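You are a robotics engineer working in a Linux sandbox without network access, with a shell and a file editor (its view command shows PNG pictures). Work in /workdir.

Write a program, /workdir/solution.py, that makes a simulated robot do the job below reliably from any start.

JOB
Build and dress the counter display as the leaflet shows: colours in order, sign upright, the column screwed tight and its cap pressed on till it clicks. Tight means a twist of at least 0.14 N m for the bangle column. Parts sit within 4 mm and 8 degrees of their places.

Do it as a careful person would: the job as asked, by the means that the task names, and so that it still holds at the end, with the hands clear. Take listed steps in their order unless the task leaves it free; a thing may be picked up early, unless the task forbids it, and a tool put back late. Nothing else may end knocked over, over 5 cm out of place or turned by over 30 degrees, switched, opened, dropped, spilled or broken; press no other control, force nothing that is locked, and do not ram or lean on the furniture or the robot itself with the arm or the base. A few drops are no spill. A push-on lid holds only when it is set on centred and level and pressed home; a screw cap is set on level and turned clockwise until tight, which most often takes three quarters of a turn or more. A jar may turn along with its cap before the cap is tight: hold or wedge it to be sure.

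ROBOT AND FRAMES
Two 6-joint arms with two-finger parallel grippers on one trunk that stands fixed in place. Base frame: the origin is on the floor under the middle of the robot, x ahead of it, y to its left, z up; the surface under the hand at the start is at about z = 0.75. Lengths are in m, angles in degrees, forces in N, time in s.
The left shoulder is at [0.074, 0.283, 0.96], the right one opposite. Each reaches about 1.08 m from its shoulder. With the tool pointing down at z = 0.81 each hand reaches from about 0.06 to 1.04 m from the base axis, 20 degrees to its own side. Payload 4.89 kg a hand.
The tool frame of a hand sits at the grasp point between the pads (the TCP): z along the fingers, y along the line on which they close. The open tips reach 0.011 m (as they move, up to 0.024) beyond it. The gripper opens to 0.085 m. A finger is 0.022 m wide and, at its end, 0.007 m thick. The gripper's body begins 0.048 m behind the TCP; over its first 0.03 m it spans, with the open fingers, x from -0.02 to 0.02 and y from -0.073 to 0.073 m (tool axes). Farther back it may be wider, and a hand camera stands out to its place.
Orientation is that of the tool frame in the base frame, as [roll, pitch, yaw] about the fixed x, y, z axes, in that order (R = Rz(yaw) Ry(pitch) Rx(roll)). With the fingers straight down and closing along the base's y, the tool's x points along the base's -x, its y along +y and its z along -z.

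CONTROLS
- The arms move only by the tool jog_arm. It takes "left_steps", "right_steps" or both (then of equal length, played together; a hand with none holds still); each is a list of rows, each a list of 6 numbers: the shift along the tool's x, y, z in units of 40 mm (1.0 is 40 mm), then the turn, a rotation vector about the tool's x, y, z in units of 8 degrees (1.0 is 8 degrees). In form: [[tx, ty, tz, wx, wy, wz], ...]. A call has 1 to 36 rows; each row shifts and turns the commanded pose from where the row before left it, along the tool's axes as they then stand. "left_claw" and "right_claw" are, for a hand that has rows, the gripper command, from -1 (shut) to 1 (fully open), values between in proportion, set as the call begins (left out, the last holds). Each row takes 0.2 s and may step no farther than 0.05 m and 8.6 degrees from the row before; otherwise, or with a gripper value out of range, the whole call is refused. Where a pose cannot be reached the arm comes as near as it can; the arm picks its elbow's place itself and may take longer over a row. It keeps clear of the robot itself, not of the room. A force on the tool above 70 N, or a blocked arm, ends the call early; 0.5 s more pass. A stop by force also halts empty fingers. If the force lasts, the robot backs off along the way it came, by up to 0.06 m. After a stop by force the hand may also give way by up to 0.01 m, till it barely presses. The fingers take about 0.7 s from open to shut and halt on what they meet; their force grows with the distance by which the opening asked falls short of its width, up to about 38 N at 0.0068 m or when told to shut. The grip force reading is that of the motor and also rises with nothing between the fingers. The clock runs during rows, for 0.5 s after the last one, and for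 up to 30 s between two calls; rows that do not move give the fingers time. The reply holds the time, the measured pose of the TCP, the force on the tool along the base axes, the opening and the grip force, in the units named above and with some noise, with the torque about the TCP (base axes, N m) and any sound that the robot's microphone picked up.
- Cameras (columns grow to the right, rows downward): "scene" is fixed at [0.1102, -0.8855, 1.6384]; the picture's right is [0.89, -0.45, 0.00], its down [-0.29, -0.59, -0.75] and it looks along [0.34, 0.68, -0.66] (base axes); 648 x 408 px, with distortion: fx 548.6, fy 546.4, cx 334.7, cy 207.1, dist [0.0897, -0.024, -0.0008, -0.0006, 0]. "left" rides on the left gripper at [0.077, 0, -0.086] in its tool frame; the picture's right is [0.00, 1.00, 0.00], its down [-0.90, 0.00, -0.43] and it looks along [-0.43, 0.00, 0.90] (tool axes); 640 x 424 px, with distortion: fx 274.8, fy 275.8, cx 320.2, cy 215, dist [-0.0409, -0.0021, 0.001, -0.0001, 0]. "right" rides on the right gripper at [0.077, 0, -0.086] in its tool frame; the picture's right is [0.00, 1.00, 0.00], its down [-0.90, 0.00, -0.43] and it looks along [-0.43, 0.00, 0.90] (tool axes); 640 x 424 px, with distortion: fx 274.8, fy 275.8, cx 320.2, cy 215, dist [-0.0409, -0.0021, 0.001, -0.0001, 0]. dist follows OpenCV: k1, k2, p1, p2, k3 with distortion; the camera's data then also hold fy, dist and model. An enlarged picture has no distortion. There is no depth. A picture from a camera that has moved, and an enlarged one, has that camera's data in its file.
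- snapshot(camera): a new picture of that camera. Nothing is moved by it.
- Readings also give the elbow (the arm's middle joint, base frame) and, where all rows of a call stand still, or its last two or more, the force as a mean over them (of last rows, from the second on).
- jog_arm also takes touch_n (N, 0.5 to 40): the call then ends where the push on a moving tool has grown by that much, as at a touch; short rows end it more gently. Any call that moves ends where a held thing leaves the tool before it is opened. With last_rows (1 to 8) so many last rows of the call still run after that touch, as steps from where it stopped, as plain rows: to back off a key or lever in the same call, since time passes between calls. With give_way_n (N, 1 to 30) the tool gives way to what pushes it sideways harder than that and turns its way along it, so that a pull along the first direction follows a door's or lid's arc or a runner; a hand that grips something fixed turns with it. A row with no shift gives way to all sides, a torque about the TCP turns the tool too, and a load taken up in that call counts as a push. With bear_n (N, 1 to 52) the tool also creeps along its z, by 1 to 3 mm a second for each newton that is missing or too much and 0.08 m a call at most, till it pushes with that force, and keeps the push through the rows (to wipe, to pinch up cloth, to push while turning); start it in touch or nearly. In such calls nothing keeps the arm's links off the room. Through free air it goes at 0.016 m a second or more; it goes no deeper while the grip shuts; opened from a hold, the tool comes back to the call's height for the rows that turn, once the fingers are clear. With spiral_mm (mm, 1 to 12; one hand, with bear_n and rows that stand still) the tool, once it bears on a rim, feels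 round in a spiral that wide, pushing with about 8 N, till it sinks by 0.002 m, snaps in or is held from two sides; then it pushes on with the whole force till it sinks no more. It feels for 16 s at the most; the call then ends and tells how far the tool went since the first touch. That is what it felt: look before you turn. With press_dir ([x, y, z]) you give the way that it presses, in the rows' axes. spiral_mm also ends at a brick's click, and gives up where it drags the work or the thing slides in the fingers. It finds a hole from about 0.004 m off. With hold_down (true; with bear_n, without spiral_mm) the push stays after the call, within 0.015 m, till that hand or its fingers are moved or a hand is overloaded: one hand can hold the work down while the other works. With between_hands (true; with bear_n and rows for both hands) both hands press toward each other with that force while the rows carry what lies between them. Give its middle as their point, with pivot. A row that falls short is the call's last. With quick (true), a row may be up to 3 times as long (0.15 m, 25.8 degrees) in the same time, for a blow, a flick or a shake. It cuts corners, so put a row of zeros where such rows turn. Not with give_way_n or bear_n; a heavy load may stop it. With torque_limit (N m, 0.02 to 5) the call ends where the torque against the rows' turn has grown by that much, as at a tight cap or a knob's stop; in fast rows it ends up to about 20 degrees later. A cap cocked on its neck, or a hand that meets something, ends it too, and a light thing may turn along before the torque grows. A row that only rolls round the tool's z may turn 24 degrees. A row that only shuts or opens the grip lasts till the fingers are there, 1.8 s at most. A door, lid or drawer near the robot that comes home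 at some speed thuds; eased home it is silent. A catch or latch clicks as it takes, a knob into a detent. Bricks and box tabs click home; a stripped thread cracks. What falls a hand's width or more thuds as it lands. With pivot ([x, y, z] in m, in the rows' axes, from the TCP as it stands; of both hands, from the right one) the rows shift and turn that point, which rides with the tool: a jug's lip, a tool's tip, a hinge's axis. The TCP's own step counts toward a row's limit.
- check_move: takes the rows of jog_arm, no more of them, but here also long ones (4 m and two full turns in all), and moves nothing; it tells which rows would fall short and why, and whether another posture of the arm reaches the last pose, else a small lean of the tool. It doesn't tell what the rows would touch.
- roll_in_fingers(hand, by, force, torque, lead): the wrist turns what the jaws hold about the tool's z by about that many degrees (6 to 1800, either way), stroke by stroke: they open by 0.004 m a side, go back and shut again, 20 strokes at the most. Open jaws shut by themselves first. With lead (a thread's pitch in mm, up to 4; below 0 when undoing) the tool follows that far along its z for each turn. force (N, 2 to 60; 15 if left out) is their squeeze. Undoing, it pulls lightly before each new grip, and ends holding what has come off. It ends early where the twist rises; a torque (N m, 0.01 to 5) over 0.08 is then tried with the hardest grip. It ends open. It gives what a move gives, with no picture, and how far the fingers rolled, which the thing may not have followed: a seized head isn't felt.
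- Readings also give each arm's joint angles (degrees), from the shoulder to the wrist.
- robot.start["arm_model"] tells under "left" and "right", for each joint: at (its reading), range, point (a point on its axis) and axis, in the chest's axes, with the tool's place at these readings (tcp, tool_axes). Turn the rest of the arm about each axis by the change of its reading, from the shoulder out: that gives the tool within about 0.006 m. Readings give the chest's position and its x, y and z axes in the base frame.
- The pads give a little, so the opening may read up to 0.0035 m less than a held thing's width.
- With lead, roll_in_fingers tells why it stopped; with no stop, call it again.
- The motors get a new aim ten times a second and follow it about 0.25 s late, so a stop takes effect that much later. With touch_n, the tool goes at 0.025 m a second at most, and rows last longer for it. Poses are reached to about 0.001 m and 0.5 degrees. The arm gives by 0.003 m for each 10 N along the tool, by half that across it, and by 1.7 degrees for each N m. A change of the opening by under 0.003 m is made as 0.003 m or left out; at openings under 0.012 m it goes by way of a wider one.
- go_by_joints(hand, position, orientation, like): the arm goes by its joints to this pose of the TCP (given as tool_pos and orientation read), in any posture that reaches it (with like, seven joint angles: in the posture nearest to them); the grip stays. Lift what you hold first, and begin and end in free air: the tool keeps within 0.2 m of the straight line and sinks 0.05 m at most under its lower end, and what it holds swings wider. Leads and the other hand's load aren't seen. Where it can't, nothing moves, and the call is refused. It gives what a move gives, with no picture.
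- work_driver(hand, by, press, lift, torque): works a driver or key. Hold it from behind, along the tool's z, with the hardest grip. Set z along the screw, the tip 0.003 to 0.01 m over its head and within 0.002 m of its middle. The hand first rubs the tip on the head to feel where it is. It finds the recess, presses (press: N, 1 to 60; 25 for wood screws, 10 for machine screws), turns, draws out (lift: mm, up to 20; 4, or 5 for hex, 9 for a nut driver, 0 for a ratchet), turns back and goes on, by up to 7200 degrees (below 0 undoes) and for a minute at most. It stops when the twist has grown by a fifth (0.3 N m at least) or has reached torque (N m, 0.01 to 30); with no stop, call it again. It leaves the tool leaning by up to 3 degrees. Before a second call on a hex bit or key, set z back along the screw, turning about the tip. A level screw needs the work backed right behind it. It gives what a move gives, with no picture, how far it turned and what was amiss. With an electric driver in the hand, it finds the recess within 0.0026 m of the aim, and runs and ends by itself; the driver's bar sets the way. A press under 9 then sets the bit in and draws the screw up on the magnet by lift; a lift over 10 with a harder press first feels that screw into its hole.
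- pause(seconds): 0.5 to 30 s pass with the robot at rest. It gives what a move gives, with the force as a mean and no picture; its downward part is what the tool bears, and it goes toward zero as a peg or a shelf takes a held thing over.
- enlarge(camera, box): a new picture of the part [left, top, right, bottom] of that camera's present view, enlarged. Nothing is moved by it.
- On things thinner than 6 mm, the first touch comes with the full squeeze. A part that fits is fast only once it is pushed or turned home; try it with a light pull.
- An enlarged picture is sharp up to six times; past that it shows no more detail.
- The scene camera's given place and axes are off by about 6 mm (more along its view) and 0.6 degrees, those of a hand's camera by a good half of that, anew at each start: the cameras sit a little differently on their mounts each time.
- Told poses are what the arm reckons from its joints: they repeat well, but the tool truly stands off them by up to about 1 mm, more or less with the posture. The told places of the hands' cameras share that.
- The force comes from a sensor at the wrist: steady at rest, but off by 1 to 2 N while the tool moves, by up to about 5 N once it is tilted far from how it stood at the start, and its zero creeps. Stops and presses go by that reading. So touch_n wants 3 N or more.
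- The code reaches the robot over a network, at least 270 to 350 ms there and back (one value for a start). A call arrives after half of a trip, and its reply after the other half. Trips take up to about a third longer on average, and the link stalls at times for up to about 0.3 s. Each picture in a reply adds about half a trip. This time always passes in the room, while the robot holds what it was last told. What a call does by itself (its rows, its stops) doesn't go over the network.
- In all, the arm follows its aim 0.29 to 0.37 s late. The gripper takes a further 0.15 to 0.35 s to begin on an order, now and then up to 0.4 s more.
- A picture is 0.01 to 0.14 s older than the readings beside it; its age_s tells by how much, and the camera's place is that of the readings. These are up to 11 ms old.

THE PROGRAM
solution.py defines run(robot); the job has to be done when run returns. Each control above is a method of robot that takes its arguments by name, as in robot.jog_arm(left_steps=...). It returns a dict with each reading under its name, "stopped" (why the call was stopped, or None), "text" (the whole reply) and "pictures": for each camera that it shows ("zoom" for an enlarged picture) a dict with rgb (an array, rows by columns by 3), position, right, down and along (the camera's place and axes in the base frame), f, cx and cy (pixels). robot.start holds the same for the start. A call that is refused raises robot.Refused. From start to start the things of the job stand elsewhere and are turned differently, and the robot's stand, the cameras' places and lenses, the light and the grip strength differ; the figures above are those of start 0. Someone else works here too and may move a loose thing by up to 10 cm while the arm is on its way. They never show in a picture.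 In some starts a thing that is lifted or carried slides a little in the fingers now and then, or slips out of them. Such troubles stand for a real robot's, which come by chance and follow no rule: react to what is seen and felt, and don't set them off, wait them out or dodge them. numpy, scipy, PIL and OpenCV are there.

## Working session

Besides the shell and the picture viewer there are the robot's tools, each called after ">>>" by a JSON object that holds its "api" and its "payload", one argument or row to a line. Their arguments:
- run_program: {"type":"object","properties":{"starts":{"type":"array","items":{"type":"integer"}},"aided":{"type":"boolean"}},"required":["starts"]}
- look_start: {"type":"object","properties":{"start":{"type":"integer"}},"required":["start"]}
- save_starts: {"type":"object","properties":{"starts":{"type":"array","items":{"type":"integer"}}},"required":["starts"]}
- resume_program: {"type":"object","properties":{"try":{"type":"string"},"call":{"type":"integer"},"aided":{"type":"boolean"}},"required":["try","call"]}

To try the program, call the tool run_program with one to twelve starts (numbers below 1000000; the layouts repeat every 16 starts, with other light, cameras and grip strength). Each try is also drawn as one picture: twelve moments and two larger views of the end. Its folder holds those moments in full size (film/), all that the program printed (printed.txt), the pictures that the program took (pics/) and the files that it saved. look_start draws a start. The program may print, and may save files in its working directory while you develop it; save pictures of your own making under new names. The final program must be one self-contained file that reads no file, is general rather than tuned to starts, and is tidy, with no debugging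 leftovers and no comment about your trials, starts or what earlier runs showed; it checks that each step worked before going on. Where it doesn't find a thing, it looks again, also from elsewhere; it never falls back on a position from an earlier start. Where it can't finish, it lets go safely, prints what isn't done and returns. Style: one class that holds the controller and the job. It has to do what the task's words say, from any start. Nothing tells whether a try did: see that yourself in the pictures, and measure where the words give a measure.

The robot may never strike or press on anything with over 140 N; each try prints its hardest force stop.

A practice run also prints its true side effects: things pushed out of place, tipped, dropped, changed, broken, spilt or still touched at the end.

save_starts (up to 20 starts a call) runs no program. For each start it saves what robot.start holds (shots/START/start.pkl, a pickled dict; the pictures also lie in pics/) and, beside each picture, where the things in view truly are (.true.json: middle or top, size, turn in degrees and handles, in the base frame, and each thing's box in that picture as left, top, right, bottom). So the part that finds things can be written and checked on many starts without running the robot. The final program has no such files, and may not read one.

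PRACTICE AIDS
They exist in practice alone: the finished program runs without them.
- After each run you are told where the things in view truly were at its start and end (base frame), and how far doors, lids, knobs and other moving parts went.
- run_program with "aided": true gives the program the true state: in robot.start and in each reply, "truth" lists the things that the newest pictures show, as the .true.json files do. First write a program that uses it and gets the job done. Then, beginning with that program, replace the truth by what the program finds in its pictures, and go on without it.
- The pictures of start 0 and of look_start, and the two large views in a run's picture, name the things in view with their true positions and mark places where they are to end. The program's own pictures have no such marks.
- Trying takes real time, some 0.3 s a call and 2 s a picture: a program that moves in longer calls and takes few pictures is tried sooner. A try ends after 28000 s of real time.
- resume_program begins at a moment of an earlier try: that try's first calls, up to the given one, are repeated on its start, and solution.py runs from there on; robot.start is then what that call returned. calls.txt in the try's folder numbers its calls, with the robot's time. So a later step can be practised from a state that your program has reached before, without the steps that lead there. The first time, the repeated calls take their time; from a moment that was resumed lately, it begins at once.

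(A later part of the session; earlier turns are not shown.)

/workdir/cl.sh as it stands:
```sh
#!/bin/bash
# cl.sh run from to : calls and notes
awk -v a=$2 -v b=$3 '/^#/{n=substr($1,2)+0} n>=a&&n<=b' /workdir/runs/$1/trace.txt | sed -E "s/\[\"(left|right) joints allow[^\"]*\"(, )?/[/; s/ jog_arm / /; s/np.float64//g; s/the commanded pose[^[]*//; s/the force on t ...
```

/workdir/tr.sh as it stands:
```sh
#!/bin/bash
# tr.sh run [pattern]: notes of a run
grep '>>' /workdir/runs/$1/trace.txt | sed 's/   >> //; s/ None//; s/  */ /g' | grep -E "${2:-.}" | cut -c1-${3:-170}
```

>>> {"api": "run_program", "payload": {
  "starts": [16,18,20,22,29,31],
  "aided": true
}}

```text
start 16: the program ran to its end; ended at 2562 s after 969 calls; force stops 0; side effects: none; picture: runs/027_start16/film.png
truly, at the start (base frame, m): short ring post middle [0.754, 0.304, 0.788], turned 121.0 degrees; resin ring middle [0.695, 0.44, 0.755], turned 180.0 degrees; medium ring post middle [0.784, 0.223, 0.766], turned 24.0 degrees; resin ring middle [0.517, 0.189, 0.767], turned -147.0 degrees; tall ring post middle [0.527, 0.34, 0.802], turned -154.0 degrees; resin ring middle [0.634, 0.43, 0.761], turned 22.0 degrees; medium ring post middle [0.758, 0.106, 0.795], turned -136.0 degrees; resin ring middle [0.414, 0.203, 0.755], turned -84.0 degrees; short ring post middle [0.66, 0.251, 0.79], turned -90.0 degrees; resin ring middle [0.778, 0.413, 0.755], turned -86.0 degrees; sign holder middle [0.66, 0.37, 0.812], turned -90.0 degrees; sign holder middle [0.66, 0.31, 0.812], turned -90.0 degrees; display sign middle [0.495, 0.05, 0.794], turned -90.0 degrees; small resin bangle middle [0.62, -0.26, 0.769], turned -90.0 degrees; small resin bangle middle [0.461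, -0.165, 0.769], turned -129.0 degrees; small resin bangle middle [0.54, -0.302, 0.769], turned 76.0 degrees
truly, at the end (base frame, m): short ring post middle [0.604, 0.0, 0.796], turned 45.0 degrees; resin ring middle [0.601, 0.175, 0.787], turned -148.0 degrees; medium ring post middle [0.604, 0.044, 0.803], turned 79.0 degrees; resin ring middle [0.517, 0.189, 0.767], turned -147.0 degrees; tall ring post middle [0.604, 0.089, 0.81], turned 165.0 degrees; resin ring middle [0.634, 0.431, 0.761], turned 23.0 degrees; medium ring post middle [0.604, 0.132, 0.803], turned -169.0 degrees; resin ring middle [0.414, 0.203, 0.755], turned -84.0 degrees; short ring post middle [0.523, 0.118, 0.773], turned -56.0 degrees; resin ring middle [0.778, 0.413, 0.755], turned -86.0 degrees; sign holder middle [0.76, 0.0, 0.776], turned -99.0 degrees; sign holder middle [0.749, 0.149, 0.779], turned -85.0 degrees; display sign middle [0.811, 0.076, 0.761], turned 95.0 degrees; small resin bangle middle [0.65, -0.056, 0.789], turned 175.0 degrees; small resin bangle middle [0.649, -0.057, 0.803], turned -128.0 degrees; small resin bangle middle [0.647, -0.057, 0.817], turned 71.0 degrees
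tance(inward(part, plumb)) < 0.008][-1] + UP * (tip_reach(0) - 0.008)
         ~~~~~~~~~~~~~~~~~~~~~~~~~~~~~~~~~~~~~~~~~~~~~~~~~~~~~~~^^^^
IndexError: index -1 is out of bounds for axis 0 with size 0

calls 969 cpu 592 time 2561.6

start 18: the program ran to its end; ended at 4775 s after 2034 calls; force stops 0; side effects: none; picture: runs/027_start18/film.png
truly, at the start (base frame, m): short ring post middle [0.515, 0.294, 0.79], turned -75.0 degrees; resin ring middle [0.527, 0.413, 0.767], turned -71.0 degrees; medium ring post middle [0.556, 0.277, 0.795], turned -70.0 degrees; resin ring middle [0.32, 0.251, 0.767], turned 142.0 degrees; tall ring post middle [0.378, 0.242, 0.802], turned -167.0 degrees; resin ring middle [0.239, 0.298, 0.763], turned 60.0 degrees; medium ring post middle [0.6, 0.302, 0.783], turned 150.0 degrees; resin ring middle [0.251, 0.127, 0.767], turned 131.0 degrees; short ring post middle [0.55, 0.163, 0.788], turned -84.0 degrees; resin ring middle [0.267, 0.196, 0.767], turned 141.0 degrees; sign holder middle [0.46, 0.37, 0.812], turned -90.0 degrees; sign holder middle [0.46, 0.31, 0.812], turned -90.0 degrees; display sign middle [0.295, 0.05, 0.794], turned -90.0 degrees; small resin bangle middle [0.314, -0.186, 0.769], turned -89.0 degrees; small resin bangle middle [0.238, -0.159, 0.767], turned -93.0 degrees; small resin bangle middle [0.263, -0.27, 0.769], turned -11.0 degrees
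truly, at the end (base frame, m): short ring post middle [0.405, 0.0, 0.796], turned -145.0 degrees; resin ring middle [0.404, 0.175, 0.801], turned 162.0 degrees; medium ring post middle [0.405, 0.131, 0.803], turned -115.0 degrees; resin ring middle [0.404, 0.132, 0.815], turned 87.0 degrees; tall ring post middle [0.405, 0.087, 0.81], turned 146.0 degrees; resin ring middle [0.404, 0.087, 0.829], turned 177.0 degrees; medium ring post middle [0.405, 0.044, 0.803], turned 106.0 degrees; resin ring middle [0.404, 0.044, 0.815], turned 172.0 degrees; short ring post middle [0.405, 0.175, 0.796], turned -42.0 degrees; resin ring middle [0.404, 0.0, 0.801], turned -174.0 degrees; sign holder middle [0.49, 0.009, 0.818], turned -90.0 degrees; sign holder middle [0.49, 0.165, 0.818], turned -90.0 degrees; display sign middle [0.49, 0.087, 0.876], turned -90.0 degrees; small resin bangle middle [0.451, -0.056, 0.789], turned -88.0 degrees; small resin bangle middle [0.452, -0.057, 0.803], turned -92.0 degrees; small resin bangle middle [0.452, -0.056, 0.817], turned -1.0 degrees
FAIL 8 the gold cap does not go into its place
calls 2034 cpu 631 time 4774.0

start 20: the program ran to its end; ended at 4085 s after 1734 calls; force stops 1, the hardest at 74 N; side effects: display ring red on the floor; display bangle teal on the floor; picture: runs/027_start20/film.png
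truly, at the start (base frame, m): short ring post middle [0.615, 0.287, 0.79], turned -90.0 degrees; resin ring middle [0.33, 0.091, 0.755], turned 109.0 degrees; medium ring post middle [0.699, -0.136, 0.771], turned 93.0 degrees; resin ring middle [0.449, 0.341, 0.767], turned 178.0 degrees; tall ring post middle [0.508, 0.424, 0.762], turned -98.0 degrees; resin ring middle [0.351, 0.307, 0.767], turned 121.0 degrees; medium ring post middle [0.707, 0.265, 0.783], turned -94.0 degrees; resin ring middle [0.381, 0.186, 0.767], turned -135.0 degrees; short ring post middle [0.656, 0.283, 0.788], turned 34.0 degrees; resin ring middle [0.374, 0.357, 0.767], turned 52.0 degrees; sign holder middle [0.56, 0.32, 0.812], turned -90.0 degrees; sign holder middle [0.56, 0.26, 0.812], turned -90.0 degrees; display sign middle [0.395, 0.0, 0.794], turned -90.0 degrees; small resin bangle middle [0.332, -0.18, 0.765], turned -91.0 degrees; small resin bangle middle [0.439, -0.285, 0.769], turned 39.0 degrees; small resin bangle middle [0.546, -0.214, 0.769], turned 103.0 degrees
truly, at the end (base frame, m): short ring post middle [0.575, 0.281, 0.79], turned -90.0 degrees; medium ring post middle [0.698, -0.136, 0.771], turned 93.0 degrees; resin ring middle [0.407, 0.325, 0.767], turned -178.0 degrees; tall ring post middle [0.508, 0.424, 0.762], turned -98.0 degrees; resin ring middle [0.307, 0.282, 0.767], turned 119.0 degrees; medium ring post middle [0.707, 0.265, 0.783], turned -94.0 degrees; resin ring middle [0.353, 0.167, 0.767], turned -132.0 degrees; short ring post middle [0.645, 0.281, 0.761], turned 108.0 degrees; resin ring middle [0.332, 0.336, 0.767], turned 58.0 degrees; sign holder middle [0.573, -0.034, 0.818], turned -60.0 degrees; sign holder middle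 [0.428, -0.074, 0.769], turned -167.0 degrees; display sign middle [0.677, 0.032, 0.758], turned 99.0 degrees; small resin bangle middle [0.425, 0.039, 0.007], turned 57.0 degrees; small resin bangle middle [0.441, -0.299, 0.769], turned 42.0 degrees; small resin bangle middle [0.544, -0.222, 0.769], turned 107.0 degrees; small resin bangle middle [0.306, -0.364, 0.757], turned -56.0 degrees
FAIL 2 the wine sign cannot be gripped where it lies
FAIL 3 the white column does not go into its place
~~~~~~~^^^^^^
  File "solution.py", line 1690, in install
    raise RuntimeError(f"the {step.colour} {step.kind} does not go into its place")
RuntimeError: the white column does not go into its place

calls 1734 cpu 382 time 4084.7

start 22: the program ran to its end; ended at 3461 s after 1382 calls; force stops 0; side effects: none; picture: runs/027_start22/film.png
truly, at the start (base frame, m): short ring post middle [0.691, 0.199, 0.761], turned 94.0 degrees; resin ring middle [0.525, 0.388, 0.767], turned 76.0 degrees; medium ring post middle [0.615, 0.251, 0.797], turned -90.0 degrees; resin ring middle [0.366, 0.4, 0.767], turned -15.0 degrees; tall ring post middle [0.442, 0.44, 0.79], turned -171.0 degrees; resin ring middle [0.433, 0.37, 0.767], turned 18.0 degrees; medium ring post middle [0.685, 0.292, 0.766], turned -29.0 degrees; resin ring middle [0.36, 0.339, 0.767], turned 173.0 degrees; short ring post middle [0.56, 0.251, 0.79], turned -90.0 degrees; resin ring middle [0.35, 0.121, 0.767], turned 160.0 degrees; sign holder middle [0.56, 0.37, 0.812], turned -90.0 degrees; sign holder middle [0.56, 0.31, 0.812], turned -90.0 degrees; display sign middle [0.395, 0.05, 0.794], turned -90.0 degrees; small resin bangle middle [0.515, -0.305, 0.769], turned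 92.0 degrees; small resin bangle middle [0.368, -0.167, 0.769], turned -108.0 degrees; small resin bangle middle [0.335, -0.073, 0.766], turned -3.0 degrees
truly, at the end (base frame, m): short ring post middle [0.504, 0.001, 0.796], turned -41.0 degrees; resin ring middle [0.506, 0.177, 0.801], turned 20.0 degrees; medium ring post middle [0.505, 0.134, 0.803], turned -146.0 degrees; resin ring middle [0.506, 0.134, 0.815], turned -68.0 degrees; tall ring post middle [0.505, 0.09, 0.81], turned 144.0 degrees; resin ring middle [0.505, 0.089, 0.829], turned 26.0 degrees; medium ring post middle [0.504, 0.045, 0.803], turned 101.0 degrees; resin ring middle [0.504, 0.044, 0.815], turned -156.0 degrees; short ring post middle [0.505, 0.177, 0.796], turned 159.0 degrees; resin ring middle [0.505, 0.002, 0.801], turned 115.0 degrees; sign holder middle [0.59, 0.011, 0.818], turned -90.0 degrees; sign holder middle [0.59, 0.167, 0.818], turned -90.0 degrees; display sign middle [0.59, 0.09, 0.876], turned -90.0 degrees; small resin bangle middle [0.55, -0.055, 0.789], turned 99.0 degrees; small resin bangle middle [0.549, -0.054, 0.803], turned -113.0 degrees; small resin bangle middle [0.549, -0.054, 0.817], turned 23.0 degrees
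DONE
calls 1382 cpu 654 time 3461.1

start 29: the program ran to its end; ended at 2472 s after 1015 calls; force stops 0; side effects: none; picture: runs/027_start29/film.png
truly, at the start (base frame, m): short ring post middle [0.75, 0.202, 0.776], turned -19.0 degrees; resin ring middle [0.413, 0.077, 0.767], turned 85.0 degrees; medium ring post middle [0.701, 0.013, 0.795], turned 51.0 degrees; resin ring middle [0.397, -0.026, 0.767], turned -107.0 degrees; tall ring post middle [0.688, 0.339, 0.79], turned 132.0 degrees; resin ring middle [0.438, 0.31, 0.767], turned -48.0 degrees; medium ring post middle [0.764, 0.248, 0.761], turned 89.0 degrees; resin ring middle [0.484, 0.076, 0.767], turned 93.0 degrees; short ring post middle [0.705, 0.065, 0.788], turned 139.0 degrees; resin ring middle [0.38, 0.248, 0.755], turned 119.0 degrees; sign holder middle [0.61, 0.27, 0.812], turned -90.0 degrees; sign holder middle [0.61, 0.21, 0.812], turned -90.0 degrees; display sign middle [0.445, -0.05, 0.794], turned -90.0 degrees; small resin bangle middle [0.506, -0.429, 0.766], turned -60.0 degrees; small resin bangle middle [0.426, -0.273, 0.769], turned 10.0 degrees; small resin bangle middle [0.588, -0.279, 0.769], turned 143.0 degrees
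truly, at the end (base frame, m): short ring post middle [0.555, -0.1, 0.796], turned -72.0 degrees; resin ring middle [0.508, 0.089, 0.775], turned 130.0 degrees; medium ring post middle [0.555, 0.032, 0.803], turned -128.0 degrees; resin ring middle [0.554, 0.032, 0.815], turned -57.0 degrees; tall ring post middle [0.555, -0.012, 0.81], turned 170.0 degrees; resin ring middle [0.554, -0.013, 0.829], turned -50.0 degrees; medium ring post middle [0.555, -0.056, 0.803], turned -56.0 degrees; resin ring middle [0.554, -0.056, 0.815], turned 122.0 degrees; short ring post middle [0.555, 0.076, 0.796], turned -176.0 degrees; resin ring middle [0.555, -0.1, 0.801], turned 33.0 degrees; sign holder middle [0.64, -0.091, 0.818], turned -90.0 degrees; sign holder middle [0.64, 0.066, 0.818], turned -90.0 degrees; display sign middle [0.64, -0.013, 0.876], turned 90.0 degrees; small resin bangle middle [0.6, -0.157, 0.789], turned 28.0 degrees; small resin bangle middle [0.6, -0.156, 0.803], turned 74.0 degrees; small resin bangle middle [0.6, -0.157, 0.817], turned 144.0 degrees
FAIL 14 the red ring cannot be gripped where it lies
calls 1015 cpu 457 time 2471.1

start 31: the program ran to its end; ended at 2422 s after 795 calls; force stops 0; side effects: none; picture: runs/027_start31/film.png
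truly, at the start (base frame, m): short ring post middle [0.73, 0.081, 0.761], turned -84.0 degrees; resin ring middle [0.433, 0.183, 0.767], turned -29.0 degrees; medium ring post middle [0.721, 0.139, 0.761], turned 93.0 degrees; resin ring middle [0.335, 0.009, 0.761], turned 105.0 degrees; tall ring post middle [0.512, 0.291, 0.802], turned 80.0 degrees; resin ring middle [0.658, 0.36, 0.767], turned 83.0 degrees; medium ring post middle [0.699, 0.293, 0.783], turned 48.0 degrees; resin ring middle [0.421, 0.39, 0.767], turned -152.0 degrees; short ring post middle [0.671, 0.237, 0.776], turned 7.0 degrees; resin ring middle [0.623, 0.438, 0.755], turned -67.0 degrees; sign holder middle [0.56, 0.37, 0.812], turned -90.0 degrees; sign holder middle [0.56, 0.31, 0.812], turned -90.0 degrees; display sign middle [0.395, 0.05, 0.794], turned -90.0 degrees; small resin bangle middle [0.501, -0.187, 0.769], turned 30.0 degrees; small resin bangle middle [0.44, -0.28, 0.769], turned -170.0 degrees; small resin bangle middle [0.347, -0.123, 0.769], turned -71.0 degrees
truly, at the end (base frame, m): short ring post middle [0.73, 0.081, 0.761], turned -84.0 degrees; resin ring middle [0.434, 0.198, 0.767], turned -29.0 degrees; medium ring post middle [0.721, 0.139, 0.761], turned 93.0 degrees; resin ring middle [0.33, 0.014, 0.755], turned 126.0 degrees; tall ring post middle [0.512, 0.307, 0.802], turned 81.0 degrees; resin ring middle [0.657, 0.378, 0.767], turned 84.0 degrees; medium ring post middle [0.699, 0.293, 0.783], turned 48.0 degrees; resin ring middle [0.42, 0.405, 0.767], turned -152.0 degrees; short ring post middle [0.671, 0.237, 0.776], turned 7.0 degrees; resin ring middle [0.623, 0.45, 0.755], turned -71.0 degrees; sign holder middle [0.647, 0.057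, 0.818], turned -75.0 degrees; sign holder middle [0.606, 0.207, 0.818], turned -74.0 degrees; display sign middle [0.587, 0.103, 0.783], turned -74.0 degrees; small resin bangle middle [0.506, -0.171, 0.769], turned 30.0 degrees; small resin bangle middle [0.446, -0.265, 0.769], turned -169.0 degrees; small resin bangle middle [0.352, -0.109, 0.769], turned -70.0 degrees
FAIL 2 the wine sign does not go into its place
FAIL 3 the white column does not go into its place
~~~~~~~^^^^^^
  File "solution.py", line 1690, in install
    raise RuntimeError(f"the {step.colour} {step.kind} does not go into its place")
RuntimeError: the white column does not go into its place

calls 795 cpu 813 time 2422.3
```

```bash
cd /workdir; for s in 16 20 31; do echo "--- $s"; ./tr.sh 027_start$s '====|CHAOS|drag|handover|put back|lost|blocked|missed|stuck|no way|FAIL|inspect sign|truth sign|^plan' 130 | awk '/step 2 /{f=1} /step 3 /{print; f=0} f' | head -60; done
```

```text
--- 16
==== step 2 sign wine call 117
inspect sign wine s0.87 tilt0.0 moved[-0.19 0.37 -0.09] err[-0.04 0.3 0.21] t0
plan ('left', True, 0, 0.0, 0.5, 7, 12, 0.0)
CHAOS drop 5 13 [-122. 5. 118.]
truth sign ([0.557, 0.058, 0.777], 64, -90.0) at 137
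lost
inspect sign wine s0.76 tilt64.9 moved[ 0.3 -0.05 0.17] err[-0.33 0.21 0.55] t64
plan
drag [34. 9. 0.] [-88. 8. 22.]
truth sign ([0.59, 0.067, 0.783], 90, -89.0) at 193
inspect sign wine s0.87 tilt90.6 moved[-0.17 0.37 5.83] err[0.3 0.64 0.37] t90
plan
missed
truth sign ([0.585, 0.067, 0.783], 90, -90.0) at 206
inspect sign wine s0.88 tilt90.8 moved[-5.07 0.14 0.06] err[0. 0.3 0.36] t90
plan
missed
truth sign ([0.58, 0.067, 0.783], 90, -88.0) at 219
inspect sign wine s0.86 tilt90.8 moved[-5.76 0.38 0.22] err[-0.58 0.32 0.52] t90
plan
missed
truth sign ([0.575, 0.068, 0.783], 90, -88.0) at 233
inspect sign wine s0.84 tilt90.9 moved[-3.96 0.17 0.41] err[ 0.26 -0.32 0.71] t90
plan
handover right 1.7
truth sign ([0.69, 0.089, 0.876], 0, 90.0) at 262
inspect sign wine s0.74 tilt0.0 moved[-0.69 0.72 0.07] err[-0.18 -0.24 0.24] t0
==== step 3 column white call 268
--- 20
==== step 2 sign wine call 118
inspect sign wine s0.80 tilt0.0 moved[-0.01 0.6 -0.1 ] err[-0.19 0.51 0.2 ] t0
plan ('left', True, 0, 0.0, 0.4, 12, 12, 0.0)
CHAOS drop 11 13 [ 45. 38. 129.]
truth sign ([0.59, 0.036, 0.876], 0, -90.0) at 134
truth sign ([0.59, 0.035, 0.876], 0, -90.0) at 164
truth sign ([0.589, 0.034, 0.877], 1, -89.0) at 196
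truth sign ([0.394, 0.003, 0.813], 11, 90.0) at 231
truth sign ([0.348, 0.005, 0.775], 111, 97.0) at 237
inspect sign wine s0.16 tilt39.3 moved[-22.53 8.99 -15.05]
inspect sign wine s0.46 tilt66.2 moved[-0.98 0.54 -1.23] err[ 0.3 1.28 -1.59] t111
plan
missed
truth sign ([0.348, 0.005, 0.771], 106, 101.0) at 268
inspect sign wine s0.43 tilt109.1 moved[ 0.36 -0.29 -3.64] err[-0.28 0.84 -1.23] t106
plan
missed
truth sign ([0.353, 0.007, 0.772], 106, 102.0) at 281
inspect sign wine s0.72 tilt73.6 moved[5.03 1.45 2.89] err[-0.37 0.05 0.66] t106
plan
missed
inspect sign wine s0.71 tilt106.7 moved[-0.35 -0.31 0.05] err[-0.64 -0.31 0.71] t106
plan
missed
truth sign ([0.355, 0.007, 0.773], 106, 105.0) at 315
inspect sign wine s0.65 tilt106.9 moved[ 2.67 -0.01 0.86] err[-0.25 0.01 0.57] t106
plan
missed
truth sign ([0.357, 0.008, 0.774], 106, 107.0) at 328
inspect sign wine s0.74 tilt106.1 moved[2.29 1.54 0.21] err[-0.04 0.41 -0.21] t106
plan
missed
truth sign ([0.359, 0.008, 0.774], 106, 110.0) at 341
inspect sign wine s0.75 tilt105.7 moved[2.8 1. 0.69] err[0.17 0.82 0.47] t106
plan
put back
truth sign ([0.441, -0.025, 0.783], 90, 167.0) at 356
inspect sign wine s0.82 tilt90.4 moved[ 0.19 -0.47 0.42] err[-0.76 -0.64 0.72] t90
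plan
handover right 1.7
truth sign ([0.653, 0.038, 0.761], 105, 96.0) at 428
inspect sign wine s0.11 tilt12.2 moved[ 0.35 -6.07 -0.9 ]
inspect sign wine s0.12 tilt22.3 moved[ -3.66 -15.85 -78.91]
inspect sign wine s0.55 tilt75.2 moved[-5.48 -1.15 -2.04] err[-5.99 0.16 0.58] t105
plan
FAIL the wine sign cannot be gripped where it lies
==== step 3 column white call 500
--- 31
==== step 2 sign wine call 114
inspect sign wine s0.65 tilt0.0 moved[-0.02 -0.05 -0.43] err[ 0.12 -0.03 -0.13] t0
plan ('left', True, 0, 0.0, 0.4, 9, 12, 0.0)
CHAOS drop 9 13 [-10. 27. 125.]
truth sign ([0.569, 0.079, 0.81], 33, -90.0) at 134
lost
inspect sign wine s0.54 tilt29.0 moved[ 3.49 -0.08 -4.59] err[ 1.28 0.4 -1.65] t33
plan ('left', True, 0, 0.0, 1.5, 12, 12, 0.0)
truth sign ([0.59, 0.089, 0.814], 0, 90.0) at 199
inspect sign wine s0.57 tilt0.5 moved[ 0.69 3.16 -38.19] err[ 0.02 1.19 -0.14] t0
inspect sign wine s0.60 tilt0.2 moved[-0.56 -0.36 0.04] err[-0.53 0.83 0.34] t0
plan ('left', True, 0, 0.0, 0.4, 12, 12, 0.0)
truth sign ([0.552, 0.087, 0.783], 90, -90.0) at 227
inspect sign wine s0.20 tilt92.2 moved[ -7.6 -0.14 -69.49]
inspect sign wine s0.85 tilt89.9 moved[ 1.17 -0.14 -5.66] err[ 0.16 0.59 -0.03] t90
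plan
drag [-34. -9. 0.] [ 8. 37. 27.]
truth sign ([0.516, 0.077, 0.783], 90, -90.0) at 307
inspect sign wine s0.82 tilt89.6 moved[-2.05 -1.21 0.03] err[0.31 0.33 0.33] t90
plan
handover left 2.0
truth sign ([0.552, 0.087, 0.783], 90, 90.0) at 336
inspect sign wine s0.22 tilt90.9 moved[ -8.14 -0.04 -69.23]
inspect sign wine s0.89 tilt90.2 moved[ 1.29 -0.04 -4.97] err[ 0.22 0.47 -0.01] t90
plan
drag [-34. -9. 0.] [ 8. 37. 27.]
truth sign ([0.517, 0.077, 0.783], 90, 90.0) at 418
inspect sign wine s0.62 tilt89.8 moved[-1.14 -1.4 -0.65] err[ 0.26 0.01 -0.35] t90
plan
missed
truth sign ([0.522, 0.076, 0.783], 90, 91.0) at 431
inspect sign wine s0.80 tilt90.7 moved[ 5.14 -0.96 0.17] err[0.06 0.3 0.47] t90
plan
missed
truth sign ([0.526, 0.077, 0.783], 90, 90.0) at 445
inspect sign wine s0.87 tilt89.7 moved[ 3.26 0.91 -0.19] err[-0.65 -0.04 0.11] t90
plan
handover left 2.0
truth sign ([0.589, 0.088, 0.814], 0, -90.0) at 475
inspect sign wine s0.90 tilt0.0 moved[ -0.24 0.56 -37.77] err[-0.54 -0.15 -0.32] t0
inspect sign wine s0.92 tilt0.1 moved[ 0.13 0.04 -0.55] err[-0.4 -0.11 -0.25] t0
plan ('left', True, 0, 0.0, 0.5, 12, 12, 0.0)
truth sign ([0.591, 0.088, 0.814], 0, 91.0) at 504
inspect sign wine s0.56 tilt0.5 moved[ 0.22 1.09 -38.09] err[-0.4 1.05 -0.1 ] t0
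inspect sign wine s0.62 tilt0.3 moved[-0.19 0.1 -0.1 ] err[-0.59 1.15 0.2 ] t0
plan ('left', True, 0, 0.0, 0.4, 12, 12, 0.0)
truth sign ([0.59, 0.088, 0.814], 0, -90.0) at 532
inspect sign wine s0.65 tilt0.5 moved[ 0.41 0.58 -37.32] err[-0.01 -0.24 -0.32] t0
inspect sign wine s0.64 tilt0.4 moved[-0.32 -0.07 0.02] err[-0.33 -0.31 0.32] t0
plan ('left', True, 0, 0.0, 0.4, 12, 12, 0.0)
truth sign ([0.588, 0.088, 0.814], 0, -90.0) at 560
FAIL the wine sign does not go into its place
==== step 3 column white call 560
```

```bash
cd /workdir && ./cl.sh 027_start31 130 200 170 | grep -v -E "^   >> (fits|holes)" | awk '/lost/{print; skip=1} /inspect sign/{skip=0} !skip' | head -50; ./tr.sh 027_start31 'base|step [01]|inspect holder|CHAOS' 140 | head -30
```

```text
#130 left 6 p=[0.5888,0.0869,0.9297] F=[-0.4,-0.4,-0.7] M=[0.05,-0.03,-0.04] w=0.0 g=18.8
#131 left 3 {c-0.51} p=[0.5888,0.0869,0.9296] F=[-0.5,0.1,-0.8] M=[-0.02,-0.05,-0.03] w=0.0207 g=0.1
#132 left 8 p=[0.5892,0.087,0.9743] F=[-0.7,0.1,-1.1] M=[-0.03,-0.08,-0.02] w=0.0207 g=0.0
#133 left 18 {c1.0} p=[0.5492,0.0496,0.9729] F=[-0.2,-0.3,0.0] M=[0.01,-0.01,-0.03] w=0.0847 g=0.1
   >> truth sign ([0.569,0.079,0.81],33,-90.0) at 134
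   >> base [0.54 0.54 0.6 ] [ 0.14 -0.63  0.  ] 0.09
   >> lost
   >> inspect sign wine s0.54 tilt29.0 moved[ 3.49 -0.08 -4.59] err[ 1.28  0.4  -1.65] t33
   >> ink 0.98
   >> off [-18.6  -8.  -67.6] 29.0
   >> plan (left,True,0,0.0,1.5,12,12,0.0)
#183 right 20 {c1.0} p=[0.3504,-0.3604,1.0993] F=[0.1,0.3,0.0] M=[-0.02,0.04,0.0] w=0.0853 g=0.0
#184 left 16 {c-0.51} p=[0.5961,0.0783,0.8549] F=[-0.1,0.7,0.1] M=[-0.16,0.02,0.03] w=0.0207 g=0.1
   >> last sign wine s0.47 tilt29.0 moved[ 0.4 -0.1 -0. ] err[ 1.68  0.3  -1.65] t33
#186 left 7 {touch_n: 6} p=[0.58,0.0787,0.8262] F=[0.1,0.3,0.4] M=[-0.11,0.03,-0.01] w=0.0207 g=0.1
#187 left 9 {touch_n: 6} p=[0.5745,0.0783,0.8159] F=[0.5,0.6,0.5] M=[-0.14,0.09,0.02] w=0.0207 g=0.1
#188 left 3 {c-1.0} p=[0.5746,0.0781,0.8173] F=[-0.3,0.5,4.4] M=[-0.15,0.17,0.0] w=0.0027 g=17.8
#189 left 18 {touch_n: 10} p=[0.5741,0.0785,0.8448] F=[-0.3,0.5,-0.6] M=[-0.14,0.03,0.01] w=0.0027 g=17.8
#190 left 28 p=[0.5888,0.0885,0.9199] F=[-0.4,-0.1,-0.7] M=[-0.02,-0.04,-0.03] w=0.0027 g=17.8
   >> held sign wine s0.77 tilt0.3  err[-0.15 -0.57 -1.75] t4 [-0.1  0.   0. ] 0.0 [1.19]
#193 left 5 {touch_n: 10} p=[0.5888,0.0884,0.9114] F=[-0.3,-0.2,-0.1] M=[0.0,-0.02,-0.01] w=0.0027 g=17.6
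#194 left 17 {touch_n: 5} p=[0.5891,0.0884,0.8831] F=[-0.4,0.2,-0.2] M=[-0.06,-0.05,-0.03] w=0.0027 g=17.7
   >> seat [ 0.2 -0.1 -2.5]
#195 left 14 {touch_n: 12} p=[0.5893,0.0881,0.8617] F=[-0.5,0.0,-0.6] M=[-0.03,-0.05,-0.02] w=0.0027 g=17.7
   >> push [  0.4  -0.4 -23.9]
#196 left 3 {c-0.51} p=[0.5893,0.0881,0.8618] F=[-0.5,-0.1,-0.2] M=[-0.01,-0.06,-0.03] w=0.0207 g=0.0
#197 left 8 p=[0.5892,0.0883,0.9065] F=[-0.5,-0.5,-0.6] M=[0.05,-0.05,-0.02] w=0.0207 g=0.0
#198 left 14 {c1.0} p=[0.5497,0.0505,0.9736] F=[0.0,0.2,-0.4] M=[-0.08,0.04,-0.02] w=0.0853 g=0.0
   >> truth sign ([0.59,0.089,0.814],0,90.0) at 199
   >> base [0.09 0.06 0.08] [0.12 0.93 0.  ] 0.54
#200 left 9 {c1.0} p=[0.5719,0.072,0.9347] F=[-0.7,-0.4,-0.3] M=[0.04,-0.1,-0.02] w=0.0853 g=0.0
==== step 0 holder gold call 66
inspect holder gold s0.55 tilt0.0 moved[-0.16 0.59 -0.49] err[ 0.02 0.65 -0.49] t0
base [0.51 0.51 0.57] [-1.02 0.13 0. ] 0.03
inspect holder gold s0.52 tilt0.0 moved[ 0.03 0.38 -0.4 ] err[ 0.46 -0.16 -0.4 ] t0
==== step 1 holder gold call 90
inspect holder gold s0.47 tilt0.0 moved[-0.02 0.27 -0.53] err[-0.25 0.46 -0.53] t0
base [0.53 0.53 0.59] [-0.02 -0.08 0. ] 0.07
inspect holder gold s0.47 tilt0.1 moved[-0.16 0.24 -0.48] err[ 0.26 0.04 -0.48] t0
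CHAOS drop 9 13 [-10. 27. 125.]
base [0.54 0.54 0.6 ] [ 0.14 -0.63 0. ] 0.09
base [0.09 0.06 0.08] [0.12 0.93 0. ] 0.54
base [0.08 0.09 0.11] [ 17.57 -16.39 -0. ] 7.47
base [0.06 0.14 0.12] [ 7.95 -12.24 0. ] 2.46
base [0.07 0.08 0.12] [ 4.45 20.35 -0. ] 5.09
base [0.07 0.08 0.08] [ 4.44 16.67 0. ] 5.12
base [0.07 0.1 0.09] [-8.69 6.29 -0. ] 3.23
base [0.08 0.09 0.09] [0.63 7.37 0. ] 1.88
base [0.07 0.08 0.07] [ 1.78 -3.72 0. ] 1.39
```

View /workdir/runs/027_start31/film.png

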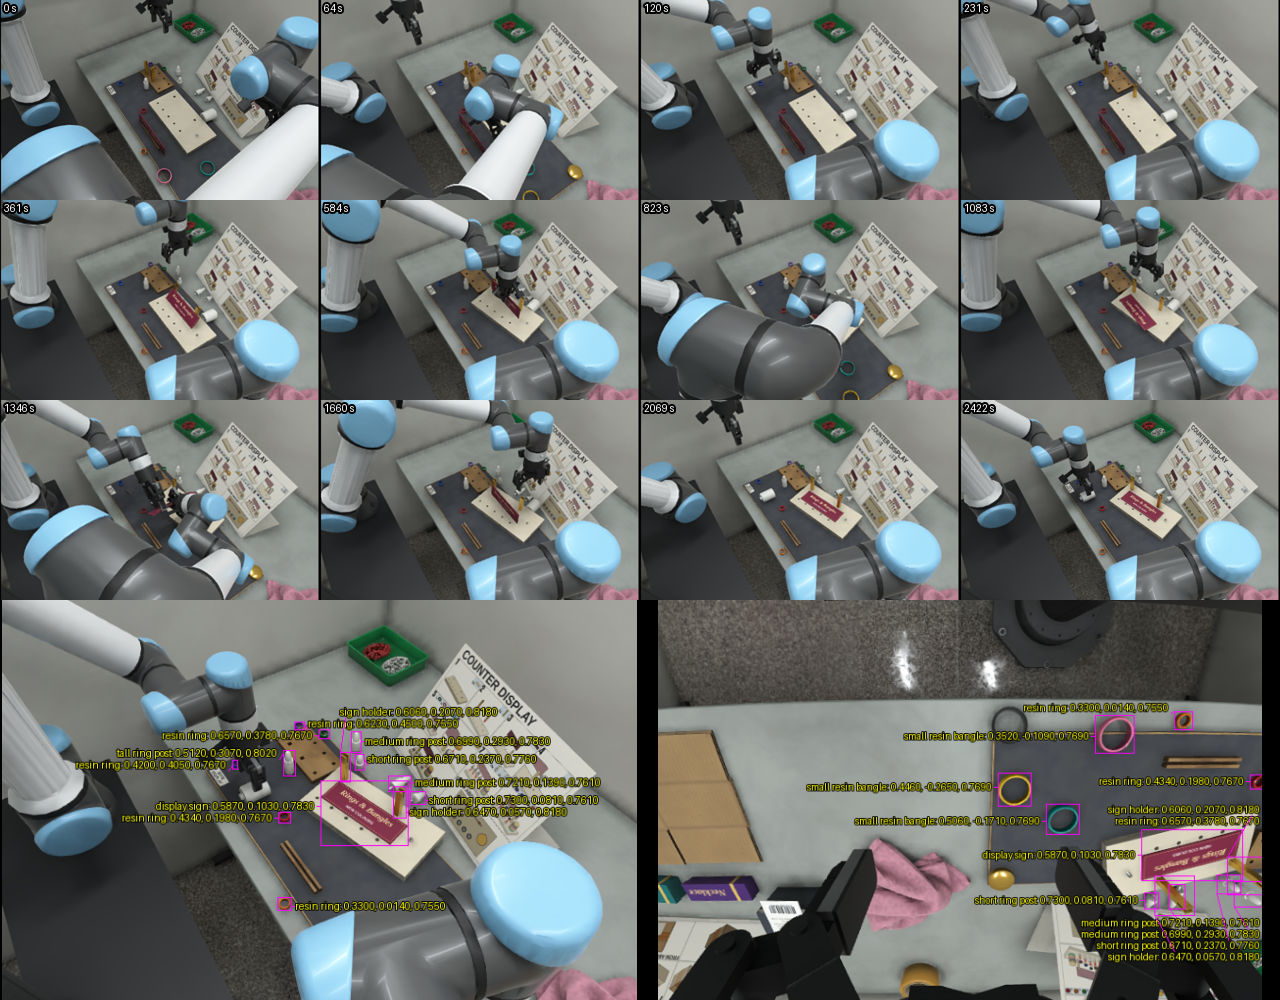

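```bash
cd /workdir && for s in 16 31 29 18 22 20; do echo "-- $s"; grep -E -A3 "last sign wine.*tilt(8|9|10|7)[0-9]" runs/027_start$s/trace.txt | grep -v -- "^--" | awk 'NR%4==1{e=$0; sub(/.*err/,"err",e)} NR%4==0{p=$0; sub(/.*p=/,"",p); print e, substr(p,1,85)}'; done; ./cl.sh 027_start16 199 206 150
```

```text
-- 16
err[0.07 0.16 0.3 ] t90 [0.5925, 0.0167, 0.8046] F=[2.6, 1.3, 9.3] M=[0.05, 0.19, -0.05] w=0.0525 g=5.0  []
err[ 0.18 -0.06  0.3 ] t90 [0.5853, 0.1163, 0.8014] F=[-0.7, 0.0, 2.4] M=[0.05, -0.11, 0.02] w=0.0548 g=0.6  []
err[-0.78  0.51  0.3 ] t90 [0.5837, 0.0181, 0.8021] F=[-0.3, -1.5, 3.2] M=[0.11, -0.13, 0.01] w=0.0531 g=0.4  []
err[ 0.31 -0.26  0.3 ] t90 [0.5736, 0.1173, 0.8001] F=[1.1, -1.3, 2.3] M=[0.15, -0.08, 0.0] w=0.0647 g=37.7  []
-- 31
err[0.28 0.14 0.3 ] t90 [0.5153, 0.1277, 0.7998] F=[-0.5, -0.2, 0.4] M=[0.03, -0.12, -0.01] w=0.0653 g=22.3  
err[-0.08  0.26  0.3 ] t90 [0.5161, 0.1271, 0.8046] F=[-3.3, 0.6, 12.5] M=[-0.07, -0.33, -0.03] w=0.0537 g=8.1  
err[0.09 0.05 0.3 ] t90 [0.5214, 0.1272, 0.804] F=[-1.3, 0.0, 6.4] M=[0.01, -0.05, 0.01] w=0.0551 g=2.4  []
err[-0.79 -0.17  0.3 ] t90 [0.5265, 0.1269, 0.8001] F=[-0.1, 0.3, -0.2] M=[-0.06, -0.05, 0.0] w=0.0653 g=22.0  [
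-- 29
err[0.24 0.13 0.3 ] t90 [0.5822, 0.0204, 0.8044] F=[-0.4, -0.7, 8.4] M=[-0.03, 0.15, 0.01] w=0.0551 g=2.6  []
err[-0.43 -0.92  0.3 ] t90 [0.5788, 0.0171, 0.8048] F=[0.3, 0.3, 10.6] M=[-0.02, 0.36, 0.02] w=0.052 g=4.9  []
err[-0.13  0.61  0.3 ] t90 [0.573, 0.0196, 0.8051] F=[-0.3, 0.5, 0.6] M=[-0.07, -0.09, 0.0] w=0.0544 g=0.0 stopp
err[-0.39  0.34 -0.04] t90 [0.5557, -0.0068, 0.7999] F=[-0.6, 0.0, 1.8] M=[0.06, -0.1, 0.01] w=0.0653 g=29.0  []
-- 18
-- 22
err[0.15 0.64 0.3 ] t90 [0.5504, 0.1246, 0.8043] F=[-2.2, 0.7, 6.5] M=[0.07, 0.11, -0.03] w=0.056 g=1.9  []
err[0.64 0.69 0.3 ] t90 [0.55, 0.1249, 0.8045] F=[-0.6, -0.6, 4.1] M=[-0.04, 0.06, 0.03] w=0.0563 g=2.4  []
err[0.12 0.79 0.3 ] t90 [0.5471, 0.125, 0.7998] F=[-0.5, -0.9, 0.9] M=[0.13, 0.01, 0.0] w=0.0647 g=19.1  []
-- 20
err[-0.4   0.6  -1.23] t106 [0.331, 0.0537, 0.7861] F=[-0.1, -0.9, 1.5] M=[0.13, -0.04, 0.05] w=0.0552 g=0.8  ['s
err[-0.29  0.01  0.66] t106 [0.337, 0.0554, 0.7913] F=[1.5, 1.0, 9.7] M=[0.23, -0.24, 0.06] w=0.0561 g=3.7  ['sto
err[-0.92  0.01  0.71] t106 [0.3567, -0.0422, 0.7918] F=[0.1, -0.6, 1.0] M=[0.09, 0.04, 0.04] w=0.0552 g=0.0  ['s
err[-0.33 -0.12  0.57] t106 [0.3669, -0.0614, 0.7944] F=[-0.3, -0.5, 1.1] M=[0.06, -0.01, 0.04] w=0.0552 g=0.1  [
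err[-0.63 -0.19 -0.21] t106 [0.3652, -0.0408, 0.7939] F=[0.3, -0.5, 1.1] M=[0.07, 0.07, 0.03] w=0.0552 g=0.1  ['s
err[0.1  0.38 0.47] t106 [0.3305, 0.0732, 0.7854] F=[0.0, -0.4, 1.9] M=[0.07, 0.08, 0.03] w=0.0648 g=36.4  ['s
err[-0.38 -0.53  0.3 ] t90 [0.3926, -0.0138, 0.7999] F=[-0.2, 0.9, 1.9] M=[-0.12, -0.05, 0.0] w=0.0651 g=38.4  [
#200 left 7 {touch_n: 6} p=[0.5915,0.0169,0.8121] F=[-0.1,0.2,-0.1] M=[-0.02,-0.01,0.02] w=0.0848 g=0.0
#201 left 9 {touch_n: 6} p=[0.5913,0.0169,0.7998] F=[-0.6,-0.2,0.1] M=[0.03,-0.09,0.02] w=0.0848 g=0.1
#202 left 3 {c0.28} p=[0.5925,0.0167,0.8046] F=[2.6,1.3,9.3] M=[0.05,0.19,-0.05] w=0.0525 g=5.0
   >> missed
#203 left 3 {c0.94} p=[0.5924,0.0167,0.805] F=[0.0,-0.2,0.1] M=[0.03,0.0,0.0] w=0.0828 g=0.0
#204 left 8 p=[0.5908,0.0164,0.8451] F=[0.2,-0.1,-0.5] M=[0.02,0.02,-0.01] w=0.0828 g=0.1
#205 left 9 {c1.0} p=[0.5722,0.0523,0.865] F=[-0.3,-0.7,-0.5] M=[0.12,-0.1,0.01] w=0.0828 g=0.0
   >> truth sign ([0.585,0.067,0.783],90,-90.0) at 206
```

```bash
cd /workdir && ./cl.sh 027_start20 126 150 130 | grep -v holes; ./tr.sh 027_start20 'base' | tr '\n' ';' | cut -c1-700; echo; grep -n "stopped in" runs/027_start20/trace.txt | grep -v "changed by as much" | cut -c1-260
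```

```text
#127 left 7 {touch_n: 6} p=[0.3947,0.0006,0.8157] F=[0.2,-1.0,1.1] M=[0.14,0.02,0.02] w=0.0208 g=0.2
#128 left 9 {touch_n: 6} p=[0.3949,0.0004,0.8042] F=[0.3,-1.1,0.7] M=[0.16,0.05,0.01] w=0.0208 g=0.0
#129 left 3 {c-1.0} p=[0.3949,0.0005,0.8043] F=[0.4,-0.9,1.0] M=[0.13,0.08,0.0] w=0.0028 g=39.9
#130 left 18 {touch_n: 10} p=[0.3947,0.0004,0.8343] F=[0.8,-1.1,0.4] M=[0.16,0.12,0.0] w=0.0028 g=39.9
#131 left 11 p=[0.5892,0.038,0.9211] F=[0.2,-0.6,0.5] M=[0.08,0.03,0.01] w=0.0028 g=39.9
   >> CHAOS drop 11 13 [ 45.  38. 129.]
#132 left 3 {c-0.74} p=[0.589,0.0381,0.9212] F=[-0.1,-0.6,1.0] M=[0.09,-0.01,0.0] w=0.0109 g=0.2
#133 left 3 {c-1.0} p=[0.589,0.0381,0.9212] F=[0.3,-0.7,1.2] M=[0.11,0.05,0.02] w=0.0028 g=39.7
   >> truth sign ([0.59,0.036,0.876],0,-90.0) at 134
   >> held sign wine s0.43 tilt0.0  [-0. -0. -0.] 0.0 [0.63]
#136 left 5 {touch_n: 10} p=[0.5893,0.0381,0.9212] F=[0.2,-0.6,1.0] M=[0.08,0.02,0.01] w=0.0028 g=39.3 row 4 : TOUCH;
#137 left 21 {touch_n: 5} p=[0.5893,0.038,0.9212] F=[0.0,-1.0,1.5] M=[0.16,0.02,0.01] w=0.0028 g=39.9 row 3 : TOUCH;
   >> seat [ 0.4  0.9 34.8]
#138 left 3 {touch_n: 10} p=[0.5901,0.0373,0.923] F=[0.1,-0.7,0.6] M=[0.1,0.03,0.02] w=0.0028 g=39.7
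#139 left 22 {touch_n: 5} p=[0.5901,0.0373,0.9212] F=[0.4,-0.8,1.4] M=[0.11,0.09,0.01] w=0.0028 g=39.9 row 4 : TOUCH;
   >> seat [ 1.2  0.2 34.8]
#140 left 3 {touch_n: 10} p=[0.5885,0.0379,0.9231] F=[0.6,-0.8,0.7] M=[0.13,0.08,0.01] w=0.0028 g=39.6
#141 left 22 {touch_n: 5} p=[0.5888,0.0381,0.9214] F=[0.3,-1.2,1.8] M=[0.17,0.01,0.0] w=0.0028 g=39.6 row 4 : TOUCH;
   >> seat [-0.1  1.  35. ]
#142 left 3 {touch_n: 10} p=[0.5883,0.0358,0.9233] F=[0.7,-1.0,0.8] M=[0.13,0.1,0.01] w=0.0028 g=39.3
#143 left 23 {touch_n: 5} p=[0.5884,0.0359,0.9214] F=[0.7,-0.7,1.4] M=[0.1,0.08,0.01] w=0.0028 g=39.9 row 5 : TOUCH;
   >> seat [-0.5 -1.2 35. ]
#144 left 3 {touch_n: 10} p=[0.589,0.038,0.9233] F=[0.5,-0.9,0.6] M=[0.12,0.08,0.01] w=0.0028 g=39.2
#145 left 23 {touch_n: 5} p=[0.5889,0.0378,0.9211] F=[0.5,-1.1,1.3] M=[0.15,0.07,0.02] w=0.0028 g=39.3 row 4 : TOUCH;
   >> seat [-0.   0.7 34.7]
#146 left 3 {touch_n: 10} p=[0.5886,0.0371,0.923] F=[0.2,-0.8,0.5] M=[0.12,0.02,0.0] w=0.0028 g=39.5
#147 left 23 {touch_n: 5} p=[0.5887,0.0372,0.9212] F=[0.4,-0.7,1.8] M=[0.07,0.03,0.02] w=0.0028 g=39.7 row 4 : TOUCH;
   >> seat [-0.2  0.1 34.8]
#148 left 3 {touch_n: 10} p=[0.5893,0.0365,0.9234] F=[0.7,-0.5,0.7] M=[0.07,0.1,0.01] w=0.0028 g=39.7
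#149 left 23 {touch_n: 5} p=[0.5896,0.0364,0.921] F=[0.5,-0.8,2.0] M=[0.14,0.09,0.0] w=0.0028 g=40.0 row 4 : TOUCH;
   >> seat [ 0.7 -0.7 34.6]
#150 left 3 {touch_n: 10} p=[0.5894,0.0377,0.9233] F=[0.3,-0.7,0.4] M=[0.08,0.04,0.0] w=0.0028 g=39.3
base [0.58 0.58 0.64] [-0.65 0.42 0. ] 0.02;base [0.59 0.59 0.67] [-0.28 0.5 0. ] 0.04;base [0.08 0.1 0.13] [ 6.29 19.59 0. ] 5.96;

263:#227 jog_arm left 30 {} p=[0.3993, -0.01, 0.853] F=[-3.2, -2.0, 6.5] M=[0.15, 0.41, 0.05] w=0.0031 g=39.4 stopped in row 30 (left hand): the force on the tool passed its limit at 74 N (the readings are from after the ['heard: thud, thud, thud', 'stops so f
409:#352 jog_arm left 18 {} p=[0.392, 0.0335, 0.9213] F=[1.6, -0.4, 1.6] M=[0.13, 0.2, -0.12] w=0.0552 g=0.1 stopped in row 13 (left hand): the held thing left the tool; the commanded pose is now the measured one ['stops so far: 1, the hardest at 74 N']
```

```bash
cd /workdir && ./tr.sh 027_start16 '====|CHAOS|drag|put back|lost|blocked|missed|stuck|no way|FAIL|truth sign|again|^plan|^base' 100 | awk '/step 3 /{f=1} f' | tr '\n' ';' | sed 's/==== /\n/g' | cut -c1-900; grep -n "heard\|stopped in" runs/027_start16/trace.txt | grep -v "changed by as much\|torque" | cut -c1-200 | tail -8
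```

```text
step 3 column white call 268;plan ('right', False, 45, 0.8, 2.4, 12, 12, 0.0);plan ('right', True, 0, 0.0, 0.0, 12, 11, 0.0);base [0.67 0.68 0.71] [-0.65 1.09 0. ] 0.09;base [0.7 0.7 0.73] [-0.53 0.47 0. ] 0.27;
step 4 bangle teal call 376;plan ('right', True, 0, 0.1, 0.7, 12, 6, 0.003);CHAOS drop 6 15 [ -17. -253. 91.];again;base [0.67 0.67 0.7 ] [-0.63 0.06 0. ] 0.25;lost;plan ('right', True, 0, 1.8, 4.2, 3, 6, 0.003);base [0.71 0.71 0.74] [-0.25 0.55 0. ] 0.2;
step 5 bangle yellow call 461;plan ('right', True, 0, 0.1, 0.6, 12, 6, 0.003);base [0.69 0.7 0.72] [-0.74 0.22 0. ] 0.22;
step 6 bangle pink call 485;plan ('right', True, 0, 0.1, 0.6, 12, 6, 0.003);base [0.7 0.7 0.73] [-0.58 0.62 0. ] 0.28;
step 7 bangle black call 509;plan ('right', True, 0, 0.1, 0.6, 12, 6, 0.003);base [0.77 0.77 0.79] [-0.52 0.38 0. ] 0.14;
step 8 cap gold call 534;plan ('right', True, 0, 0.0, 0.7, 5, 6, 0.0);CHAOS drop 15 17 [ 4. -107. 90.];again;base [0.71 0.72 0.73] [-0.67 0.16 0. ] 0.21;lost;base [0.7 0.71 0.73] [-0.58 0.77 0. ] 0.12;
step 9 short post white call 616;plan ('left', True, 0, 0.7, 0.7, 9, 8, 0.0);base [0.8 0.8 0.81] [0.1 0.13 0. ] 0.14;
step 10 short post white call 645;plan ('left', True, 0, 0.1, 0.4, 12, 11, 0.005);CHAOS drop 16 26 [-15. -0. 174.];again;base [0.79 0.8 0.81] [0.05 0.21 0. ] 0.18;lost;plan ('right', False, 90, 1.6, 2.2, 9, 12, 0.0);plan ('right', True, 45, 1.9, 4.1, 8, 8, 0.005);base [0.72 0.72 0.74] [-0.48 0.39 0. ] 0.18;
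step 11 medium post white call 743;plan ('left', True, 0, 0.0, 0.6, 7, 9, 0.0);truth sign ([0.81, 0.079, 0.838], 66, 89.0) at 750;blocked;truth sign ([0.811, 0.076, 0.761], 107, 95.0) at 756;plan ('left', True, 0, 0.0, 0.5, 10, 9, 0.0);CHAOS drop 11 26 [ 50. 65. 182.];again;base [0.68 0.68 0.77] [-0.04 0.39 0. ] 0.03;lost;plan ('left', True, 45, 1.8, 4.4, 7, 9, 0.005);base [0.82 0.83 0.83] [-1.19 0.06 0. ] 0.1;
step 12 medium post white call 881;plan ('left', False, 90, 1.9, 2.9, 10, 8, 0.0);plan ('left', True, 45, 1.8, 4.5, 6, 9, 0.005);base [0.79 0.8 0.81] [ 0.09 -0.24 0. ] 0.0;
step 13 tall post white call 921;plan ('left', True, 0, 0.0, 0.1, 12, 8, 0.0);base [0.78 0.79 0.8 ] [-0.21 0.23 0. ] 0.02;
step 14 ring red call 946;plan ('left', True, 0, 0.6, 1.5, 8, 5, 0.001);base [0.78 0.78 0.8 ] [-0.41 -0.17 0. ] 0.05;plan;FAIL Traceback (most recent call last):;
117:#131 jog_arm left 3 {'left_claw': -0.74} p=[0.6064, 0.0718, 0.9093] F=[-0.7, 0.1, 0.0] M=[-0.04, -0.09, 0.0] w=0.0109 g=0.1  ['heard: thud']
403:#388 jog_arm right 3 {'right_claw': 0.53} p=[0.6433, -0.1139, 0.8896] F=[-0.6, -0.8, -0.5] M=[0.12, -0.1, -0.02] w=0.066 g=0.0  ['heard: thud']
609:#608 jog_arm right 10 {'bear_n': 40, 'press_dir': [0.0, 0.0, 1.0]} p=[0.6506, -0.055, 0.8827] F=[-7.9, -3.8, 39.8] M=[-0.18, 0.35, 0.0] w=0.0 g=33.4  ['heard: snap']
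672:#657 jog_arm left 3 {'left_claw': -0.27} p=[0.6052, 0.0003, 0.9658] F=[0.6, 1.1, 0.2] M=[-0.14, 0.13, 0.0] w=0.0317 g=0.1  ['heard: thud']
803:#810 jog_arm left 3 {'left_claw': -0.27} p=[0.6552, 0.1246, 0.9716] F=[0.1, 0.8, -0.1] M=[-0.07, 0.05, 0.0] w=0.0314 g=0.0  ['heard: thud']
```

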